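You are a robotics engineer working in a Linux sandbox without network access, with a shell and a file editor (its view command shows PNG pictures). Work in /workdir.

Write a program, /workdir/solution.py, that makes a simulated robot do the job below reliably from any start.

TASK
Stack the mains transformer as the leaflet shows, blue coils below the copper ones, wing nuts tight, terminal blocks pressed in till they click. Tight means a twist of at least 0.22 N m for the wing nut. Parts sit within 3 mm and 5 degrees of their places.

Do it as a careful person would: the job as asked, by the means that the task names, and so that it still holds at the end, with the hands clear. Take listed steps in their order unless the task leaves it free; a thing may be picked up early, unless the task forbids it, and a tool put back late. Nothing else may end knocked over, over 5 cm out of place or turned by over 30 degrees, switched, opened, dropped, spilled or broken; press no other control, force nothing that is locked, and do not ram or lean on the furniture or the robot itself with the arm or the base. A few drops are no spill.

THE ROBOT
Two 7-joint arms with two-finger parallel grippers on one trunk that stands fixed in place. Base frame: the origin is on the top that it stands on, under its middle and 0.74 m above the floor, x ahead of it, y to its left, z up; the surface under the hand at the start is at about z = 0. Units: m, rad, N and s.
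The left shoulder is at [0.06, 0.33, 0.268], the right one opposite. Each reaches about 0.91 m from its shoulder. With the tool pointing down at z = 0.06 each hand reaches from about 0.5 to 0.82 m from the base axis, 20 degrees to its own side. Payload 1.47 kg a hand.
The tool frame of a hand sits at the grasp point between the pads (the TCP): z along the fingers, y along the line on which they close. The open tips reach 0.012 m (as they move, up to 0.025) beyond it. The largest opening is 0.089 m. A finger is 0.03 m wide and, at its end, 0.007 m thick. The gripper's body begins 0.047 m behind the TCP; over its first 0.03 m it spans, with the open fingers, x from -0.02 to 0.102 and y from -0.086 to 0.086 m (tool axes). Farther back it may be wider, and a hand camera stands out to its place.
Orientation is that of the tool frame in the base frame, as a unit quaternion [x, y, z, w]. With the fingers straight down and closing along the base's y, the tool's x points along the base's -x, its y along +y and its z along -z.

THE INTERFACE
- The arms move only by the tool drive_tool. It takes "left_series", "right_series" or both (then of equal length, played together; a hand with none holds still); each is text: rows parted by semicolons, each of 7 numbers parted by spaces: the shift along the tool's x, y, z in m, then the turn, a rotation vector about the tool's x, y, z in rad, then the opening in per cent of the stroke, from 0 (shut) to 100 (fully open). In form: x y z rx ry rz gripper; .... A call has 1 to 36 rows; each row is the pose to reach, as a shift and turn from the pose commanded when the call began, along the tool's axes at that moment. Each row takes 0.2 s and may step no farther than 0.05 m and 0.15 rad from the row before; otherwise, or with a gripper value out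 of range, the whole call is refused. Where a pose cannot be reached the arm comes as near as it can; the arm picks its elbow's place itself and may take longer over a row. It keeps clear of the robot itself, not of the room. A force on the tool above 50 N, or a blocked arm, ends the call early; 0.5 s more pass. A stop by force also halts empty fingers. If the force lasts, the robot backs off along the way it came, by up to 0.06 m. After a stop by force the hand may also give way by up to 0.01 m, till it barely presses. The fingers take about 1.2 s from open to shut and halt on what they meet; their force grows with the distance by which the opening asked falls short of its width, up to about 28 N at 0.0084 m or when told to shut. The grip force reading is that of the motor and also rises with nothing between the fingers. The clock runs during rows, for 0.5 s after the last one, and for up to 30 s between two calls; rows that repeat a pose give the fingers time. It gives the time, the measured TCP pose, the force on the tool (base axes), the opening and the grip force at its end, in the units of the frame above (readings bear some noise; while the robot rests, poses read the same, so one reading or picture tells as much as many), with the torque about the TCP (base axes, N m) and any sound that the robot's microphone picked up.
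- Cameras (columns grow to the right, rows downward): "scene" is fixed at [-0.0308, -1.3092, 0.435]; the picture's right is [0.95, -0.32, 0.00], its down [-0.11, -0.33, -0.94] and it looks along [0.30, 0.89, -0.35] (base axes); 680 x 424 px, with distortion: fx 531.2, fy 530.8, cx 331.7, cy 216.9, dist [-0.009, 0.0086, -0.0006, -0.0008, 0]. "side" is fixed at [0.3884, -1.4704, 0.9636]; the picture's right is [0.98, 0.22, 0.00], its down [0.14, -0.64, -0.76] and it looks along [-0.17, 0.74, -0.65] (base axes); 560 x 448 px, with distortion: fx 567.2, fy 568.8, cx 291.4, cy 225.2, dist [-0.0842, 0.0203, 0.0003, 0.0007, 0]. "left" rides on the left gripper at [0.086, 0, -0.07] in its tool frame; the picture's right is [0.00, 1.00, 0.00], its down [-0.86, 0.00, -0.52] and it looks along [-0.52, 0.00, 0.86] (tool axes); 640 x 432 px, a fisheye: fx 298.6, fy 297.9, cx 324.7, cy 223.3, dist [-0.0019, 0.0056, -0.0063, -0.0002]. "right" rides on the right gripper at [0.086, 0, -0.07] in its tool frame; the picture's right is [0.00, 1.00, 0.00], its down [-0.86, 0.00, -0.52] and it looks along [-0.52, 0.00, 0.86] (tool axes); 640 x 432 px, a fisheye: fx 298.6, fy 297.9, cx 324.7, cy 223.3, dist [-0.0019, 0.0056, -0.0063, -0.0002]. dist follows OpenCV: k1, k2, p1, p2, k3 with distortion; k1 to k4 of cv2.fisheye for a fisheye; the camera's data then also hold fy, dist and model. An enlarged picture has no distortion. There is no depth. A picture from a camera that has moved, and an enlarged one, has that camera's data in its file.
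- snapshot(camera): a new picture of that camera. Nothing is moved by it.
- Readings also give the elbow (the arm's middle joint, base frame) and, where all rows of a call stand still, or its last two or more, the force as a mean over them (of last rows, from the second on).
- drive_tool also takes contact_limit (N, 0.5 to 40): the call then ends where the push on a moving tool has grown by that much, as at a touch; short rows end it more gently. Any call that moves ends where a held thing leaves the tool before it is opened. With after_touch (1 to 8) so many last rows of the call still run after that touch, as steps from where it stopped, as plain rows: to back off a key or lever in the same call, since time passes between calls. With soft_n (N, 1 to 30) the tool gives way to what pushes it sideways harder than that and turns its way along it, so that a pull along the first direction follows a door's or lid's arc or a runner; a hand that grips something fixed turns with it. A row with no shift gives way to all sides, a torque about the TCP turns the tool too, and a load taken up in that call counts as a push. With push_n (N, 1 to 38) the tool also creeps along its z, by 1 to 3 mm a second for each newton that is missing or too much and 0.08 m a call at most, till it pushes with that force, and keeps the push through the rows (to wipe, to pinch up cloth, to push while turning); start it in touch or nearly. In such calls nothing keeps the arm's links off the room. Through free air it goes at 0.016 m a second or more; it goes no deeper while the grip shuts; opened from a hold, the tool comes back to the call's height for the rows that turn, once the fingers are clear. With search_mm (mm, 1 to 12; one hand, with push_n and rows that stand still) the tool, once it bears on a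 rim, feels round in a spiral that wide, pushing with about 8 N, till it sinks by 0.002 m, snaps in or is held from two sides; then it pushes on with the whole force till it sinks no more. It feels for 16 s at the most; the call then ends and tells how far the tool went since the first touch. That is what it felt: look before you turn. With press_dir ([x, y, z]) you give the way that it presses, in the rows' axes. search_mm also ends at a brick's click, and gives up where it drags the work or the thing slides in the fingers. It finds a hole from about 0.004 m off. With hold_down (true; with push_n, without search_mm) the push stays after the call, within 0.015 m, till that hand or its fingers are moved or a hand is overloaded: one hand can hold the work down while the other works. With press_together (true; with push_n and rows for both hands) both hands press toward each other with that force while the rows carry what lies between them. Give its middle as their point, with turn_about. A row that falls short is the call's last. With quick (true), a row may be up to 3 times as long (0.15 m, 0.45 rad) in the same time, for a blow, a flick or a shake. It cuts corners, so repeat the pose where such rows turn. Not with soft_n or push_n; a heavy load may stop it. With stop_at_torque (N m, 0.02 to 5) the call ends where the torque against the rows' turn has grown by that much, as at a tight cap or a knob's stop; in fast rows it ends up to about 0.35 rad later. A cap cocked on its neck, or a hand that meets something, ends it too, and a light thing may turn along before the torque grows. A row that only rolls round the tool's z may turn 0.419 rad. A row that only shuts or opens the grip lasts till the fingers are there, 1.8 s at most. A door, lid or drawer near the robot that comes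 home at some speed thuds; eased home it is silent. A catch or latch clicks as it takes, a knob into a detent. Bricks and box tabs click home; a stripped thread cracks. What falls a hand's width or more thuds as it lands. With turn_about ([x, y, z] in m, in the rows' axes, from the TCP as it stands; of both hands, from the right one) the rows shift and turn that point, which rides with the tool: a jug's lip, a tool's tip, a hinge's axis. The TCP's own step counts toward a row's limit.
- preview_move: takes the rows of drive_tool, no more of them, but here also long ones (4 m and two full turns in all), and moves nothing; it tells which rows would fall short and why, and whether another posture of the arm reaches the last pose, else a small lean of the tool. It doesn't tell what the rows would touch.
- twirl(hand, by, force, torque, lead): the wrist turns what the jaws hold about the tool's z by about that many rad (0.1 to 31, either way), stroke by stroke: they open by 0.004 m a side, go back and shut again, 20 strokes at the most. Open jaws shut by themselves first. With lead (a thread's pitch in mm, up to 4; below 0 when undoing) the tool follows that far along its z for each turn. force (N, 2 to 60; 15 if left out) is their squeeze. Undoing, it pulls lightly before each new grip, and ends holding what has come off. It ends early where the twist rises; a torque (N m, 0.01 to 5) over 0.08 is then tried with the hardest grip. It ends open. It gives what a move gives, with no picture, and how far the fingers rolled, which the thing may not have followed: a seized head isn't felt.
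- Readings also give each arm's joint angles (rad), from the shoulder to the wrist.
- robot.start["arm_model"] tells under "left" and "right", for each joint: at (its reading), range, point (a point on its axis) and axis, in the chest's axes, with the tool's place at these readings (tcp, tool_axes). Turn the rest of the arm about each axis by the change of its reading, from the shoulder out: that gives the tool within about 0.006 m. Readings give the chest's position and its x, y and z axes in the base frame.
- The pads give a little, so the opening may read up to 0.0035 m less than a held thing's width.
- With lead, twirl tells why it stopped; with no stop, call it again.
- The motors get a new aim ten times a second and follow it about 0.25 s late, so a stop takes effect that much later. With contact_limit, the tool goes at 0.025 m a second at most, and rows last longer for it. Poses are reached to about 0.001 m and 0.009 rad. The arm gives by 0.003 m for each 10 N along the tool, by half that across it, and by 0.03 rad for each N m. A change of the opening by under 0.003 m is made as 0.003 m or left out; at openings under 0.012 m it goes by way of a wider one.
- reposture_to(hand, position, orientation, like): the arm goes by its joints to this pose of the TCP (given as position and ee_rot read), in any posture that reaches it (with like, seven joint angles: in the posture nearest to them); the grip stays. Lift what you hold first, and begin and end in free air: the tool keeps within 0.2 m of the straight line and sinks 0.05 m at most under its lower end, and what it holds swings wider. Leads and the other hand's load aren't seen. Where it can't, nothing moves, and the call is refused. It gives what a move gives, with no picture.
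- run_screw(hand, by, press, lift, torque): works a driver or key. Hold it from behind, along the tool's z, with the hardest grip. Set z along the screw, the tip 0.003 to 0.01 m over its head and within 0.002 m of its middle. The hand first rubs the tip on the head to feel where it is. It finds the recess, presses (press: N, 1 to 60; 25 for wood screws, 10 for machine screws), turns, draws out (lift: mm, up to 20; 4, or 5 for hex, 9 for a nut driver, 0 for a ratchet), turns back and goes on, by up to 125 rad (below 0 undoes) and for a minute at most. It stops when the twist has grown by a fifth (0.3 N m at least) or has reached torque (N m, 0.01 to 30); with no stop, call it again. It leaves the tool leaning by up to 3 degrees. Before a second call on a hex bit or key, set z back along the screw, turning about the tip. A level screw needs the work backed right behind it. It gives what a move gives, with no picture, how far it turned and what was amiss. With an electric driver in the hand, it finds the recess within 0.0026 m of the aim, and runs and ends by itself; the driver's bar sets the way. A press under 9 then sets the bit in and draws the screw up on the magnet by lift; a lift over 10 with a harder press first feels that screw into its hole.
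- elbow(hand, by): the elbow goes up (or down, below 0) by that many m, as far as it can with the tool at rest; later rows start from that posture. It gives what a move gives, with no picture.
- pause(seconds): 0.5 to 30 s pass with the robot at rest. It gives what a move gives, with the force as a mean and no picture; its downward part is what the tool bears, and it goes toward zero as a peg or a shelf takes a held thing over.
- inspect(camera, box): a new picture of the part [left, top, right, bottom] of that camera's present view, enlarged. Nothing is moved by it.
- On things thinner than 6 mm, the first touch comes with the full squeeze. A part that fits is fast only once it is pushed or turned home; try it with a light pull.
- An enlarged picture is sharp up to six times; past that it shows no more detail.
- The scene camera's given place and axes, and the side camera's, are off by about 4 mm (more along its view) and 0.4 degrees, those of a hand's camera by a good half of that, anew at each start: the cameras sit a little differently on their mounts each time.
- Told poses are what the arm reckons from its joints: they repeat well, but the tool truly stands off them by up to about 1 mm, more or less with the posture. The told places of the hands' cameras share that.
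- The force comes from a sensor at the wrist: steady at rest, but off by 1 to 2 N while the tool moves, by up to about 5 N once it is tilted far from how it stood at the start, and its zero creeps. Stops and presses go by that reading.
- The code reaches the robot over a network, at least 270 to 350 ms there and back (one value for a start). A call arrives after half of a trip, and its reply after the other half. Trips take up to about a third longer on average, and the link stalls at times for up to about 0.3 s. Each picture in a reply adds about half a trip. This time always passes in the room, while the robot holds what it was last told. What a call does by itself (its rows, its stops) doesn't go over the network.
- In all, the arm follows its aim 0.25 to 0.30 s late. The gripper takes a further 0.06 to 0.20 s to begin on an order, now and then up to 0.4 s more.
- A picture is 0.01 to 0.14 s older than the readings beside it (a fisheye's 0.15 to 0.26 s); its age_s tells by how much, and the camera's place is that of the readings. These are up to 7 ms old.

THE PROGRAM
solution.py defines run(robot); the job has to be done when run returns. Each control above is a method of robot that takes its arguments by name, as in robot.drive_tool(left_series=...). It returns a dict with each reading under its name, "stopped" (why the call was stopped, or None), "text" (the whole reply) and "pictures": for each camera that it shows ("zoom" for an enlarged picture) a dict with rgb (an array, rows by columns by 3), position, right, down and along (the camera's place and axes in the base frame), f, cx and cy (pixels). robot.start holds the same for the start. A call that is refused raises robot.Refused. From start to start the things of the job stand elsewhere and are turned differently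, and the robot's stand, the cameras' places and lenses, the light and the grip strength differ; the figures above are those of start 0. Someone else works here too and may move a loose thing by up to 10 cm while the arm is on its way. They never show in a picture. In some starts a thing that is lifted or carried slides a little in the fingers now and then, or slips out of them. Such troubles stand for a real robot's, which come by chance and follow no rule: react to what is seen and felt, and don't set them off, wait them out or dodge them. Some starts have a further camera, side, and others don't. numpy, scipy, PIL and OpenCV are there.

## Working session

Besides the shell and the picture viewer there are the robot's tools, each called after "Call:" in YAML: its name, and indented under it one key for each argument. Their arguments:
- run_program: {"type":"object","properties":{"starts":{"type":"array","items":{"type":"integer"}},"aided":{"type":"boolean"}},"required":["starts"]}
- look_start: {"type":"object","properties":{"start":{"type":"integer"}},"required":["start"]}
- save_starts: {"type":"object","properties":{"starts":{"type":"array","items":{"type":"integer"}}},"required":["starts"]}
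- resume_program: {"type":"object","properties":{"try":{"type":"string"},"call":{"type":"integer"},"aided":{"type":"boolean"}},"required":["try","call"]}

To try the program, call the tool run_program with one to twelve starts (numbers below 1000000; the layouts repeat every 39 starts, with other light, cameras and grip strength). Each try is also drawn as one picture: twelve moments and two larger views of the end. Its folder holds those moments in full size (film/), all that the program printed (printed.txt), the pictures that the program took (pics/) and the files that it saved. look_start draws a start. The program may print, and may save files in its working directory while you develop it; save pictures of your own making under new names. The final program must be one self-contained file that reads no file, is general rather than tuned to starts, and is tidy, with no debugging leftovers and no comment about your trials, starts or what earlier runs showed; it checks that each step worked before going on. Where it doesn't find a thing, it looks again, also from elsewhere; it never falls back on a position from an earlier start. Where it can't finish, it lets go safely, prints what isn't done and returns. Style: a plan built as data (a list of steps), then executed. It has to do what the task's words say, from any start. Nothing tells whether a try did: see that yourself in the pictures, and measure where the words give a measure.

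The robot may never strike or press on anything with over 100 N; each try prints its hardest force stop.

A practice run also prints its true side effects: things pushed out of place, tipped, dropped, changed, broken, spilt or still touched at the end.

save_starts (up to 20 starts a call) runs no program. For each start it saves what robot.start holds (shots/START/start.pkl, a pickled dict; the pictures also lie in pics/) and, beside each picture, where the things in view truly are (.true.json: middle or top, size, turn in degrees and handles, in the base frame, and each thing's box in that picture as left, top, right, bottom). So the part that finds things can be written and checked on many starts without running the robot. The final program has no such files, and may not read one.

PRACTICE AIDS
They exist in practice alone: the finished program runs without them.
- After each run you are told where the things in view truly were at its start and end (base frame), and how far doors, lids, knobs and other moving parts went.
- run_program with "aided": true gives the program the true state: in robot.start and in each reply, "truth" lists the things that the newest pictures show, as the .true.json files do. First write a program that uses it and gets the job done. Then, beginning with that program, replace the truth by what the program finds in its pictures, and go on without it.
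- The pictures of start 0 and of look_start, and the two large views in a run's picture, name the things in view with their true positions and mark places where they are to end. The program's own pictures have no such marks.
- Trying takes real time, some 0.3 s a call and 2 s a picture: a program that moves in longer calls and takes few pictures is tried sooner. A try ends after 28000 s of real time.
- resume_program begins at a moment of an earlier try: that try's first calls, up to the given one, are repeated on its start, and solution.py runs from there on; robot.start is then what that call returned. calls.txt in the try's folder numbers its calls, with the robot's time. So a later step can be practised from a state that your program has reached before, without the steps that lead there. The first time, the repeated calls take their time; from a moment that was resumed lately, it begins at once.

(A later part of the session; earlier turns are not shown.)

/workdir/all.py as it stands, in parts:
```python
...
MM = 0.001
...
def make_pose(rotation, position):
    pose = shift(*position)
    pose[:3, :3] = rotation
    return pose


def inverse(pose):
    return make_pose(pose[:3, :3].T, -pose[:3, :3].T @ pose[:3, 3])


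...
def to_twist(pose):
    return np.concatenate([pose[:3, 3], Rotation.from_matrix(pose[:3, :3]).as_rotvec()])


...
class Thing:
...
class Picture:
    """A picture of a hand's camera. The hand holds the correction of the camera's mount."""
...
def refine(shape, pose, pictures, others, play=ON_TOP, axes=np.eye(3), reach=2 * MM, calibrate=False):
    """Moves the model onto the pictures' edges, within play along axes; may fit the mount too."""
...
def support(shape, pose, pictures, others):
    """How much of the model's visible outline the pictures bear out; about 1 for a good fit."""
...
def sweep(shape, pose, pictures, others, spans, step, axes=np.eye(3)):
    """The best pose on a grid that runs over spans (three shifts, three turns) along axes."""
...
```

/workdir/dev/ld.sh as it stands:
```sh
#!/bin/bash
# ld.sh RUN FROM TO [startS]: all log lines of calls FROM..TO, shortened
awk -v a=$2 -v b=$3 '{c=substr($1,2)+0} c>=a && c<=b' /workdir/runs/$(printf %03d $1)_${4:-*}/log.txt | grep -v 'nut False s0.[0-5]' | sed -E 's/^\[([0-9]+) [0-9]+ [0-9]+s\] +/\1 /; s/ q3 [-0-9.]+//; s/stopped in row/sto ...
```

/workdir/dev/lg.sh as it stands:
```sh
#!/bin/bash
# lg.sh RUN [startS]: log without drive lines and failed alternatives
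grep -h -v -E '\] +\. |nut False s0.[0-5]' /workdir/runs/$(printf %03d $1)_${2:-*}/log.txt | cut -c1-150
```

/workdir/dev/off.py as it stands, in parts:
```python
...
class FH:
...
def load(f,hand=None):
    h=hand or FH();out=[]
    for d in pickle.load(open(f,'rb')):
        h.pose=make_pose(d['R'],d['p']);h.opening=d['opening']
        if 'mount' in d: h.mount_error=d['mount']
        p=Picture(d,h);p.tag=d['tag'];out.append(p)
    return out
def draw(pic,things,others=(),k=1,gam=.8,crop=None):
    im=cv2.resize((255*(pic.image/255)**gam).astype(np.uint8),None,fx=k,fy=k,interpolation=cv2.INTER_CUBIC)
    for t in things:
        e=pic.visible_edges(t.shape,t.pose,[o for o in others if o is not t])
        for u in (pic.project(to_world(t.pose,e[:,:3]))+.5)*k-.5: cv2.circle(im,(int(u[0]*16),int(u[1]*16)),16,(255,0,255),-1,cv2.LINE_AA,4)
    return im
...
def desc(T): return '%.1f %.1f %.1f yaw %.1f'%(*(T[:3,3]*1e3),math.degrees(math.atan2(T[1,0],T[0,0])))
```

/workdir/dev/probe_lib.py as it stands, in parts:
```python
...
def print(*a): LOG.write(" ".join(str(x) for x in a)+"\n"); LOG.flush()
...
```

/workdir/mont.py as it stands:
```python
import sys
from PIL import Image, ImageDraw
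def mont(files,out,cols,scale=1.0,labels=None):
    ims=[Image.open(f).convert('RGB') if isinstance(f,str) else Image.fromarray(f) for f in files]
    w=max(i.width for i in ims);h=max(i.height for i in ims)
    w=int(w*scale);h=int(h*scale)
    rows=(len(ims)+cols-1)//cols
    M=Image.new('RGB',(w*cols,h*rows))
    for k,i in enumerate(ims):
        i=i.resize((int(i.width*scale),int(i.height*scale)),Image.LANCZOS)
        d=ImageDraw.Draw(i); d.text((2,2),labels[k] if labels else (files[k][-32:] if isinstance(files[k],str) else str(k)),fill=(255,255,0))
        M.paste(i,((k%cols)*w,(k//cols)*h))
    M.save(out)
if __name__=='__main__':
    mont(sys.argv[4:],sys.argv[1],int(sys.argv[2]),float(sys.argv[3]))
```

```bash
cd /workdir && dev/ld.sh 33 34 66 start0 | head -60; echo; dev/lg.sh 33 start4 | sed -n '20,60p' | cut -c1-140 | grep -v measure; grep -m1 -B3 -A1 'fell short' runs/033_start4/log.txt | cut -c1-420
```

```text
34 CALIBRATED right True [-1.6  -1.78  3.53 -4.1   1.52 -0.62]
36 . r 13  (381.2 -132.9 111.0 h-117 l60) op 62.0 g0 F [-0.4, 1.7, 0.8] Tz 0.14 q7 2.2  
37 measure#1 spacer True s1.10 (373.8 -148.9 20.0 y63.1 t0.0) moved [-0.37 -0.39  0.01] 0.1deg
38 . r 2  (381.5 -133.8 86.1 h-117 l60) op 62.0 g0 F [-0.3, 1.9, 0.7] Tz 0.14 q7 2.2  
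39 . r 15 {'cl': 3} (381.9 -132.9 44.7 h-117 l60) op 62.0 g0 F [-0.3, 1.8, 0.8] Tz 0.13 q7 2.2  
40 . r 6 {'cl': 2} (382.1 -133.1 40.8 h-117 l60) op 62.0 g0 F [-0.3, 2.1, 0.8] Tz 0.16 q7 2.2  
41 . r 2  (382.1 -133.0 41.0 h-117 l60) op 50.0 g27 F [-0.3, 1.8, 0.7] Tz 0.15 q7 2.2  
42 . r 2  (382.5 -133.6 80.7 h-117 l60) op 50.0 g27 F [-0.2, 2.0, 0.6] Tz 0.13 q7 2.2  
44 . r 11  (364.5 -228.3 201.0 h-86 l60) op 50.0 g27 F [-0.5, 1.8, 0.9] Tz 0.04 q7 1.8  
47 . r 6  (455.3 -221.6 201.4 h-86 l60) op 50.0 g28 F [-0.7, 1.6, 0.7] Tz 0.06 q7 1.8  
48 measure#2 core True s0.98 (421.5 -393.3 0.4 y94.1 t0.1) moved [-0.27 -0.19  0.42] 0.1deg
49 measure#3 spacer True s1.11 (456.2 -239.3 180.4 y94.2 t0.5) moved [-0.4   0.09  0.05] 0.8deg
49 LOAD spacer held [-0.01  0.4  -0.06] [0.08 0.11 0.  ]
51 . r 8  (417.3 -337.5 132.2 h-86 l60) op 50.0 g27 F [-0.5, 1.6, 0.7] Tz 0.04 q7 1.8  
52 measure#4 spacer True s1.10 (418.7 -355.0 111.8 y94.1 t0.2) moved [0.21 0.45 0.53] 0.1deg
52 LOAD spacer held [-0.1  -0.23 -0.34] [-0.01  0.44  0.03]
53 measure#5 core True s0.93 (421.5 -393.0 0.5 y94.1 t0.1) moved [0.01 0.28 0.51] 0.1deg
54 . r 12 {'cl': 6} (417.6 -337.6 121.4 h-86 l60) op 50.0 g27 F [-0.6, 1.8, 0.7] Tz 0.06 q7 1.8  
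55 . r 16 {'cl': 7} (418.3 -337.1 106.7 h-86 l60) op 50.0 g28 F [-0.1, 2.6, 0.7] Tz 0.04 q7 1.8 stop 7 (right)
56 . r 12 {'cl': 7} (418.1 -337.3 107.2 h-86 l60) op 50.0 g27 F [-1.3, 2.5, 2.4] Tz 0.07 q7 1.8 stop 3 (right)
57 . r 25 {'cl': 3} (418.0 -337.2 106.9 h-86 l60) op 50.0 g28 F [-1.3, 2.4, 1.0] Tz 0.07 q7 1.8 stop 3 (right)
58 . r 25 {'cl': 3} (417.8 -337.3 107.0 h-86 l60) op 50.0 g27 F [-1.4, 2.2, 1.1] Tz 0.06 q7 1.8 stop 3 (right)
59 . r 3  (417.6 -338.1 162.5 h-86 l60) op 50.0 g27 F [-0.7, 1.7, 0.7] Tz 0.06 q7 1.8  
61 . r 8  (364.7 -229.7 201.3 h-86 l60) op 50.0 g27 F [-0.5, 1.6, 0.7] Tz 0.04 q7 1.8  
64 . r 6  (454.7 -222.7 200.8 h-86 l60) op 50.0 g27 F [-0.5, 1.5, 0.6] Tz 0.04 q7 1.8  
65 measure#6 core True s0.98 (421.4 -393.4 0.2 y94.1 t0.1) moved [-0.16 -0.42  0.21] 0.1deg
66 measure#7 spacer True s1.11 (455.7 -240.2 180.2 y94.2 t0.2) moved [-0.32  0.23  0.55] 0.7deg
66 LOAD spacer held [ 0.07  0.3  -0.18] [-0.04  0.45  0.03]

[65 156 154s] LEG spacer (420.3 86.8 20.0 y2.3 t0.0) left w50 (420.9 69.8 42.7 h92 l45) -> (351.4 -107.2 59.1 h-170 l45) last 1.7s
[68 168 158s] TROUBLE in swing : the left arm fell short
[68 168 160s] LEG spacer (420.3 86.8 20.0 y2.3 t0.0) left w50 (420.9 69.8 42.7 h92 l45) -> (351.4 -107.2 59.1 h-170 l45) last 2.0s
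[69 168 161s]   preview: left hand would fall short: row 1, 2, 3, 4, 5, 6, 7, 8, 9, 10, 11, 12, 13, 14, 15, 28 (row 1: joint 5, 6 at its end
[70 168 163s]   preview: left hand would fall short: row 4, 5, 6, 7, 8, 9, 10, 11, 12, 13, 14, 15, 16, 17, 18, 19, 20, 21, 28 (row 4: joint 
[71 168 163s]   preview: left hand would fall short: row 1, 2, 3, 4, 5, 6, 7, 8, 9, 10, 11, 12, 13, 14, 15, 27, 28 (row 1: joint 5, 6 at its
[72 168 164s]   preview: left hand would fall short: row 1, 2, 3, 4, 5, 6, 7, 8, 9, 10, 11, 12, 13, 14, 15, 16, 17, 18, 26, 27, 28 (row 1: j
[73 168 166s]   preview: left hand would fall short: row 4, 5, 6, 7, 8, 9, 10, 11, 12, 13, 14, 15, 16, 17, 18, 19, 20, 21, 22, 28 (row 4: jo
[73 168 166s]  > straighten
[74 168 166s]   preview: left hand would fall short: row 2, 3, 4, 5, 6, 7, 8, 9, 10, 11, 12, 13, 14, 15, 16, 17, 18, 19, 20, 25, 26, 27, 28 
[75 168 167s]   preview: left hand would fall short: row 2, 3, 4, 5, 6, 7, 8, 9, 10, 11, 12, 13, 14, 15, 16, 17, 18, 19, 25, 26, 27, 28 (row
[76 168 167s]   preview: left hand would fall short: row 2, 3, 4, 5, 6, 7, 8, 9, 10, 11, 12, 13, 14, 15, 16, 17, 18, 19, 20, 23, 24, 25, 26,
[77 168 167s]   preview: left hand would fall short: row 5, 6, 7, 8, 9, 10, 11, 12, 13, 14, 15, 16, 17, 18, 19, 28 (row 5: joint 3, 5, 6 at 
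[78 168 168s]   preview: left hand would fall short: row 5, 6, 7, 8, 9, 10, 11, 12, 13, 14, 15, 16, 17, 18, 19, 28 (row 5: joint 3, 5 at its
[79 168 169s]   preview: left hand would fall short: row 2, 3, 4, 5, 6, 7, 8, 9, 10, 11, 12, 13, 14, 15, 16, 17, 18, 19, 20, 21, 22, 23, 24,
[80 175 169s] TROUBLE in straighten : the left arm fell short
[80 175 171s] LEG spacer (420.3 86.8 20.0 y2.3 t0.0) left w50 (420.9 69.8 42.7 h92 l45) -> (351.4 -107.2 59.1 h-170 l45) last 2.2s
[81 175 173s]   preview: left hand would fall short: row 1, 2, 3, 4, 5, 6, 7, 8, 9, 10, 11, 12, 13, 14, 15, 28 (row 1: joint 5, 6 at its end
[82 175 174s]   preview: left hand would fall short: row 4, 5, 6, 7, 8, 9, 10, 11, 12, 13, 14, 15, 16, 17, 18, 28 (row 4: joint 5, 6 at its 
[83 175 175s]   preview: left hand would fall short: row 1, 2, 3, 4, 5, 6, 7, 8, 9, 10, 11, 12, 13, 14, 15, 27, 28 (row 1: joint 5, 6 at its
[84 175 176s]   preview: left hand would fall short: row 1, 2, 3, 4, 5, 6, 7, 8, 9, 10, 11, 12, 13, 14, 15, 16, 17, 18, 26, 27, 28 (row 1: j
[85 175 177s]   preview: left hand would fall short: row 4, 5, 6, 7, 8, 9, 10, 11, 12, 13, 14, 15, 16, 17, 18, 19, 20, 21, 22, 28 (row 4: jo
[85 175 177s]  > straighten
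[86 175 178s]   preview: left hand would fall short: row 2, 3, 4, 5, 6, 7, 8, 9, 10, 11, 12, 13, 14, 15, 16, 17, 18, 19, 20, 25, 26, 27, 28 
[87 175 178s]   preview: left hand would fall short: row 2, 3, 4, 5, 6, 7, 8, 9, 10, 11, 12, 13, 14, 15, 16, 17, 18, 19, 25, 26, 27, 28 (row
[88 175 179s]   preview: left hand would fall short: row 2, 3, 4, 5, 6, 7, 8, 9, 10, 11, 12, 13, 14, 15, 16, 17, 18, 19, 20, 23, 24, 25, 26,
[89 175 179s]   preview: left hand would fall short: row 5, 6, 7, 8, 9, 10, 11, 12, 13, 14, 15, 16, 17, 18, 19, 28 (row 5: joint 3, 5, 6 at 
[90 175 179s]   preview: left hand would fall short: row 5, 6, 7, 8, 9, 10, 11, 12, 13, 14, 15, 16, 17, 18, 19, 28 (row 5: joint 3, 5 at its
[91 175 180s]   preview: left hand would fall short: row 2, 3, 4, 5, 6, 7, 8, 9, 10, 11, 12, 13, 14, 15, 16, 17, 18, 19, 20, 21, 22, 23, 24,
[92 182 180s] TROUBLE in straighten : the left arm fell short
[92 182 182s] LEG spacer (420.3 86.8 20.0 y2.3 t0.0) left w50 (420.9 69.8 42.7 h92 l45) -> (351.4 -107.2 59.1 h-170 l45) last 1.7s
[93 182 183s]   preview: left hand would fall short: row 1, 2, 3, 4, 5, 6, 7, 8, 9, 10, 11, 12, 13, 14, 15, 28 (row 1: joint 5, 6 at its end
[94 182 184s]   preview: left hand would fall short: row 3, 4, 5, 6, 7, 8, 9, 10, 11, 12, 13, 14, 15, 16, 17, 28 (row 3: joint 5, 6 at its e
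[95 182 185s]   preview: left hand would fall short: row 1, 2, 3, 4, 5, 6, 7, 8, 9, 10, 11, 12, 13, 14, 15, 28 (row 1: joint 5, 6 at its end
[96 182 186s]   preview: left hand would fall short: row 1, 2, 3, 4, 5, 6, 7, 8, 9, 10, 11, 12, 13, 14, 15, 16, 17, 18, 26, 27, 28 (row 1: j
[97 182 187s]   preview: left hand would fall short: row 4, 5, 6, 7, 8, 9, 10, 11, 12, 13, 14, 15, 16, 17, 18, 19, 20, 21, 22, 23, 28 (row 4
[97 182 187s]  > straighten
[98 182 187s]   preview: left hand would fall short: row 2, 3, 4, 5, 6, 7, 8, 9, 10, 11, 12, 13, 14, 15, 16, 17, 18, 19, 20, 25, 26, 27, 28 
[99 182 188s]   preview: left hand would fall short: row 2, 3, 4, 5, 6, 7, 8, 9, 10, 11, 12, 13, 14, 15, 16, 17, 18, 19, 25, 26, 27, 28 (row
[65 156 154s] LEG spacer (420.3 86.8 20.0 y2.3 t0.0) left w50 (420.9 69.8 42.7 h92 l45) -> (351.4 -107.2 59.1 h-170 l45) last 1.7s
[67 167 157s]    . drive l 36  (418.6 66.9 142.9 h85 l45) op 62.0 g0 F [0.5, 0.2, -0.7] Tz 0.02 q3 2.5 q7 -0.9  
[68 168 158s]    . drive l 3  (419.6 68.6 142.2 h88 l45) op 62.0 g0 F [0.3, 0.3, -0.4] Tz 0.01 q3 2.5 q7 -0.9  {'left hand out of reach, approached as far as the arm can': 'row 1 (row 1: joint 5, 6 at its end (1 is at the shoulder); short by 0.002 m and 0.087 rad)'}
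[68 168 158s] TROUBLE in swing : the left arm fell short
[68 168 160s] LEG spacer (420.3 86.8 20.0 y2.3 t0.0) left w50 (420.9 69.8 42.7 h92 l45) -> (351.4 -107.2 59.1 h-170 l45) last 2.0s
```

```bash
cd /workdir && sed -n '64,68p' runs/033_start4/calls.txt | cut -c1-200; ls runs/033_start4/pics | head -5; ls runs/033_start4/pics | wc -l; dev/ld.sh 33 36 66 start4 | grep -v measure | cut -c1-120 | head -40; grep -E 'preview' runs/033_start4/log.txt | head -2 | cut -c1-400
```

```text
64 155.5 s drive_tool
65 155.8 s inspect
66 158.4 s preview_move
67 166.6 s drive_tool
68 167.6 s drive_tool
000_left.json
000_left.png
000_right.json
000_right.png
000_scene.json
42
37 . l 14  (327.3 -73.3 199.6 h-165 l-9) op 88.7 g0 F [0.1, -0.1, 0.2] Tz 0.01 q7 -1.7  
38 CALIBRATED left True [-1.09 -1.7   0.52 -0.62  5.38 -0.38]
40 . l 21  (336.2 100.9 111.9 h-88 l45) op 62.0 g0 F [-0.1, -0.5, -0.2] Tz 0.01 q7 -2.3  
42 . l 2  (335.2 100.2 88.6 h-88 l45) op 62.0 g0 F [0.1, 0.2, -0.4] Tz -0.01 q7 -2.4  
43 . l 15 {'cl': 3} (335.6 99.4 47.2 h-88 l45) op 62.0 g0 F [0.1, 0.0, -0.4] Tz 0.01 q7 -2.6  
44 . l 6 {'cl': 2} (335.6 99.2 43.7 h-88 l45) op 62.0 g0 F [0.2, 0.1, -0.3] Tz 0.0 q7 -2.6  
45 . l 2  (335.6 99.2 43.7 h-88 l45) op 50.0 g27 F [0.0, 0.1, 0.0] Tz 0.0 q7 -2.6  
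46 . l 2  (335.2 99.6 83.5 h-88 l45) op 50.0 g27 F [0.4, 0.1, -0.5] Tz -0.03 q7 -2.4  
48 . l 16  (414.3 25.9 203.6 h-170 l45) op 50.0 g27 F [0.5, 0.0, -0.3] Tz -0.02 q7 -2.5  
51 . l 6  (429.9 -62.7 203.8 h-170 l45) op 50.0 g28 F [0.0, 0.2, -0.4] Tz 0.01 q7 -2.4  
53 LOAD spacer held [0.67 0.3  0.48] [-0.17  0.05  0.15]
55 . l 6  (338.6 -31.7 134.1 h-170 l45) op 50.0 g28 F [0.0, -0.1, 0.0] Tz -0.02 q7 -2.5  
56 LOAD spacer held [ 0.5  -0.24  0.23] [-0.21  0.16  0.21]
58 . l 13 {'cl': 6} (338.1 -32.7 123.0 h-170 l45) op 50.0 g28 F [0.4, -0.2, -0.2] Tz -0.01 q7 -2.5  
59 . l 16 {'cl': 7} (338.3 -32.8 65.3 h-170 l45) op 50.0 g27 F [0.5, -0.1, 0.0] Tz -0.02 q7 -2.5  
60 . l 8 {'cl': 3} (338.3 -32.8 60.9 h-170 l45) op 50.0 g27 F [0.2, 0.1, 0.6] Tz -0.02 q7 -2.6 stop 8 (left)
61 . l 4 {'cl': 3} (338.3 -32.8 60.9 h-170 l45) op 50.0 g27 F [0.1, 0.1, 0.7] Tz -0.02 q7 -2.6 stop 4 (left)
62 . l 2  (338.3 -32.8 60.8 h-170 l45) op 56.0 g0 F [0.4, -0.1, 0.0] Tz -0.02 q7 -2.6  
63 . l 4  (337.9 -31.6 165.3 h-170 l45) op 56.0 g0 F [0.3, -0.1, 0.1] Tz -0.03 q7 -2.5  
64 . l 2  (337.9 -31.6 165.0 h-170 l45) op 74.0 g0 F [0.3, 0.1, 0.0] Tz -0.01 q7 -2.5  
65 LEG spacer (420.3 86.8 20.0 y2.3 t0.0) left w50 (420.9 69.8 42.7 h92 l45) -> (351.4 -107.2 59.1 h-170 l45) last 1.7s
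[69 168 161s]   preview: left hand would fall short: row 1, 2, 3, 4, 5, 6, 7, 8, 9, 10, 11, 12, 13, 14, 15, 28 (row 1: joint 5, 6 at its end (1 is at the shoulder); short by 0.003 m and 0.105 rad; another posture of the arm reaches the last pose)
[70 168 163s]   preview: left hand would fall short: row 4, 5, 6, 7, 8, 9, 10, 11, 12, 13, 14, 15, 16, 17, 18, 19, 20, 21, 28 (row 4: joint 5, 6 at its end (1 is at the shoulder); short by 0.013 m and 0.244 rad; another posture of the arm reaches the last pose)
```

```bash
cd /workdir && dev/lg.sh 33 start2 | grep -v preview | cut -c1-165 | sed -n '1,48p' | grep -v LOAD
```

```text
[22 42 29s] FIND core ['(333.6 -27.8 -0.0 y89.4 t0.0) 0.80']
[22 42 37s] FIND board ['(330.2 -319.0 -0.0 y95.6 t0.0) 1.07']
[22 42 43s] FIND bar ['(224.5 -65.9 16.0 y71.0 t0.0) 1.00']
[22 42 50s] FIND spacer ['(356.7 226.4 20.0 y-1.1 t0.0) 0.89', '(354.7 142.8 20.0 y-1.3 t0.0) 0.89', '(273.1 228.4 20.0 y-1.6 t0.0) 0.88', '(270.6 144
[22 42 57s] FIND blue coil ['(313.2 363.7 14.0 y9.5 t0.0) 1.05', '(451.4 307.5 14.0 y14.6 t0.0) 0.85']
[22 42 65s] FIND copper coil ['(314.2 -475.6 14.0 y43.5 t0.0) 1.03', '(567.2 -295.3 14.0 y22.3 t0.0) 1.02']
[22 42 69s] FIND sleeve ['(388.6 -253.3 57.0 y0.0 t0.0) 1.20', '(400.1 -374.6 57.0 y-0.0 t0.0) 1.16']
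[22 42 73s] FIND washer ['(270.7 -384.6 19.5 y-0.0 t0.0) 1.05', '(259.3 -265.9 19.5 y-0.0 t0.0) 0.93']
[22 42 83s] FIND yoke ['(185.3 235.5 12.0 y104.2 t0.0) 0.81']
[22 42 92s] FIND terminal ['(554.7 -218.8 9.0 y38.3 t0.0) 0.68', '(432.8 42.4 9.0 y-131.5 t0.0) 0.45']
[22 42 107s] FIND nut ['(434.7 -471.2 8.0 y160.9 t0.0) 0.77', '(196.8 -214.7 8.0 y-18.0 t0.0) 0.73']
[22 42 111s] LEG spacer (354.7 142.8 20.0 y-1.3 t0.0) right w50 (337.6 143.2 42.7 h-1 l45) -> (351.0 10.0 59.7 h179 l45) last 3.4s
[34 93 125s] CALIBRATED right False [0. 0. 0. 0. 0. 0.]
[37 101 128s]   measure#1 spacer False s0.56 (354.7 142.8 20.0 y-1.3 t0.0) moved [0. 0. 0.] 0.0deg
[37 101 128s] TROUBLE in take : the spacer is not where it was
[37 101 128s]  > seek
[40 106 131s] FIND spacer ['(355.0 136.8 20.0 y-2.1 t0.0) 0.94']
[40 106 134s] LEG spacer (355.0 136.8 20.0 y-2.1 t0.0) right w50 (372.1 136.2 42.7 h178 l45) -> (351.0 10.0 59.7 h179 l45) last 2.5s
[52 129 142s] CALIBRATED right False [0. 0. 0. 0. 0. 0.]
[55 140 146s]   measure#2 spacer True s0.71 (354.7 141.9 20.0 y-1.8 t0.0) moved [-0.31  5.09 -0.01] 0.2deg
[66 157 153s]   measure#3 core False s0.53 (333.6 -27.8 0.0 y89.4 t0.0) moved [0. 0. 0.] 0.0deg
[66 157 154s]   measure#4 core True s0.88 (335.8 -21.5 -3.4 y89.1 t0.3) moved [ 2.2   6.33 -3.38] 0.4deg
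[67 157 156s]   measure#5 spacer True s0.86 (417.4 -34.6 177.4 y0.4 t4.9) moved [-1.12  1.21 -2.23] 4.8deg
[70 163 158s]   measure#6 spacer True s1.03 (336.5 17.2 106.6 y-0.7 t5.1) moved [-0.52  0.12 -1.35] 5.0deg
[71 163 160s]   measure#7 core True s0.75 (335.7 -21.6 -2.8 y88.8 t0.2) moved [-0.02 -0.16 -2.83] 0.4deg
[73 166 162s]   measure#8 spacer True s1.05 (336.9 16.3 108.2 y-1.2 t0.2) moved [ 0.46  0.1  -0.16] 0.1deg
[74 166 163s]   measure#9 core True s0.82 (335.7 -21.5 -3.3 y89.1 t0.2) moved [-0.02  0.11 -3.34] 0.3deg
[82 186 171s]   measure#10 spacer True s1.03 (336.9 16.2 33.8 y-0.8 t0.2) moved [ 0.6  -0.12 -0.01] 0.1deg
[82 186 173s] LEG spacer (270.6 144.8 20.0 y-0.8 t0.0) right w50 (253.5 145.0 42.7 h-1 l45) -> (352.1 -60.0 56.2 h179 l45) last 2.4s
[94 206 182s] CALIBRATED right False [0. 0. 0. 0. 0. 0.]
[97 212 184s]   measure#11 spacer True s0.61 (268.1 139.2 20.0 y-0.6 t0.0) moved [-2.44 -5.58 -0.01] 0.2deg
[104 227 190s]  > straighten
[113 247 199s]   measure#12 core True s0.70 (336.6 -21.7 -2.1 y88.5 t0.2) moved [ 0.84 -0.17 -2.12] 0.6deg
[114 247 200s]   measure#13 spacer True s0.69 (418.5 -106.0 178.4 y179.1 t5.4) moved [-0.57  0.   -2.37] 5.4deg
[114 247 200s]   measure#14 spacer True s0.69 (418.5 -106.0 178.4 y179.0 t5.6) moved [-0.    0.    0.07] 0.2deg
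[117 252 203s]   measure#15 spacer True s0.90 (335.7 -57.9 109.1 y178.2 t1.2) moved [-0.17  1.25  0.77] 0.9deg
[118 252 204s]   measure#16 core True s0.86 (335.6 -21.5 -4.1 y89.2 t0.2) moved [-0.96  0.18 -4.06] 0.8deg
[120 255 206s]   measure#17 spacer True s0.67 (335.8 -60.0 107.3 y179.4 t0.3) moved [-0.31  0.7   0.3 ] 0.3deg
[120 255 206s]   measure#18 spacer True s0.94 (335.8 -59.1 107.5 y179.2 t0.5) moved [0.02 0.92 0.15] 0.3deg
[121 255 208s]   measure#19 core True s0.83 (335.8 -21.6 -3.7 y89.0 t0.2) moved [ 0.18 -0.06 -3.71] 0.3deg
[156 319 236s]   measure#20 core True s0.71 (334.9 -21.6 -2.6 y89.1 t0.4) moved [-0.92 -0.07 -2.56] 0.4deg
[157 319 237s]   measure#21 spacer True s0.82 (429.6 -105.4 178.2 y178.9 t0.8) moved [-0.31  1.16 -1.81] 0.7deg
```

```bash
cd /workdir && ls runs/033_start2/pics | tr '\n' ' '; cat runs/033_start2/pics/$(ls runs/033_start2/pics | grep zoom.json | head -1) | tr -d ' \n' | cut -c1-600; echo; dev/ld.sh 33 22 34 start2 | grep -v FIND | cut -c1-110
```

```text
000_left.json 000_left.png 000_right.json 000_right.png 000_scene.json 000_scene.png 000_side.json 000_side.png 007_left.json 007_left.png 010_left.json 010_left.png 017_right.json 017_right.png 020_right.json 020_right.png 024_right.json 024_right.png 027_right.json 027_right.png 032_zoom.json 032_zoom.png 035_zoom.json 035_zoom.png 039_zoom.json 039_zoom.png 043_zoom.json 043_zoom.png 048_zoom.json 048_zoom.png 051_right.json 051_right.png 055_zoom.json 055_zoom.png 059_zoom.json 059_zoom.png 063_zoom.json 063_zoom.png 066_zoom.json 066_zoom.png 071_zoom.json 071_zoom.png 080_zoom.json 080_zoom.png 084_zoom.json 084_zoom.png 085_zoom.json 085_zoom.png 088_zoom.json 088_zoom.png 089_zoom.json 089_zoom.png 092_zoom.json 092_zoom.png 093_zoom.json 093_zoom.png 103_zoom.json 103_zoom.png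 106_zoom.json 106_zoom.png 110_zoom.json 110_zoom.png 113_zoom.json 113_zoom.png 116_zoom.json 116_zoom.png 120_zoom.json 120_zoom.png 135_zoom.json 135_zoom.png 138_zoom.json 138_zoom.png 139_zoom.json 139_zoom.png 143_zoom.json 143_zoom.png 144_zoom.json 144_zoom.png 146_zoom.json 146_zoom.png 147_zoom.json 147_zoom.png 183_zoom.json 183_zoom.png 186_zoom.json 186_zoom.png 187_zoom.json 187_zoom.png 190_zoom.json 190_zoom.png 191_zoom.json 191_zoom.png 224_zoom.json 224_zoom.png 227_zoom.json 227_zoom.png 233_zoom.json 233_zoom.png {"position":[0.2518,-0.0012,0.2712],"right":[0.308,0.9514,-0.0049],"down":[0.8183,-0.2623,0.5114],"along":[0.4853,-0.1615,-0.8594],"f":383.9,"cx":319.0,"cy":440.5,"age_s":0.254}

22 LEG spacer (354.7 142.8 20.0 y-1.3 t0.0) right w50 (337.6 143.2 42.7 h-1 l45) -> (351.0 10.0 59.7 h179 l45)
24 . r 27  (333.1 -27.5 200.4 h162 l0) op 88.8 g0 F [-0.3, 0.2, 0.1] Tz 0.01 q7 -2.1  
27 . r 14  (333.3 -28.2 200.2 h88 l26) op 88.8 g0 F [0.4, 0.1, 0.4] Tz 0.03 q7 -1.4  
30 . r 14  (333.5 -27.2 329.7 h13 l-0) op 88.8 g0 F [-0.2, 0.2, -0.2] Tz 0.01 q7 0.2  
33 . r 14  (333.3 -28.4 199.9 h-61 l-8) op 88.8 g0 F [0.0, 0.1, 0.1] Tz 0.02 q7 1.1  
34 CALIBRATED right False [0. 0. 0. 0. 0. 0.]
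```

```bash
cd /workdir && cat >> dev/off.py <<'EOF'
import json
from PIL import Image
MOUNT=make_pose(np.stack([[0,1,0],[-0.8572,0,-0.515],[-0.515,0,0.8572]],1),(0.086,0,-0.07))
def runpic(d,n,hand=None,opening=0.0887,mount=None):
    f=glob.glob(f'/workdir/runs/{d}/pics/{n:03d}_*.json')[0];j=json.load(open(f));j['rgb']=np.array(Image.open(f[:-4]+'png').convert('RGB'))
    h=hand or FH();h.opening=opening
    R=Rotation.from_matrix(np.stack([j['right'],j['down'],j['along']],1)).as_matrix()
    h.pose=make_pose(R,j['position'])@inverse(MOUNT if mount is None else mount)
    return Picture(j,h)
def state(d,call=None):
    f=sorted(glob.glob(f'/workdir/runs/{d}/v/state*.pkl'))[0] if call is None else f'/workdir/runs/{d}/v/state{call:04d}.pkl'
    st=pickle.load(open(f,'rb'));return [Thing(k,p) for k,p,*_ in st['things']],st
EOF
cat > dev/t13.py <<'EOF'
from off import *
things,st=state('033_start2');h=FH()
pics=[runpic('033_start2',n,h) for n in (32,35,39,43)]
core=[t for t in things if t.kind=='core'][0];oth=[t for t in things if t is not core]
print(desc(core.pose))
pose = sweep(core.shape, core.pose, pics, oth, (6 * MM, 6 * MM, 0, 0, 0, 0.04), 2 * MM);print(desc(pose))
pose = refine(core.shape, pose, pics, oth, reach=4 * MM, calibrate=True);print(desc(pose),to_twist(h.mount_error)*1e3,[support(core.shape,pose,[p],oth) for p in pics])
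core.pose=pose
mont([draw(p,[core],oth) for p in pics],'/workdir/pics/m1.png',2,.9)
EOF
cd dev && python3 t13.py
```

```text
333.6 -27.8 -0.0 yaw 89.4
337.6 -23.8 -0.0 yaw 89.4
336.9 -23.7 -0.0 yaw 89.3 [ 0.93  0.07 -1.73  3.73  0.61 -0.78] [0.9308904036371297, 0.6921066690005807, 0.1701466686651467, 0.3594938600939201]
```

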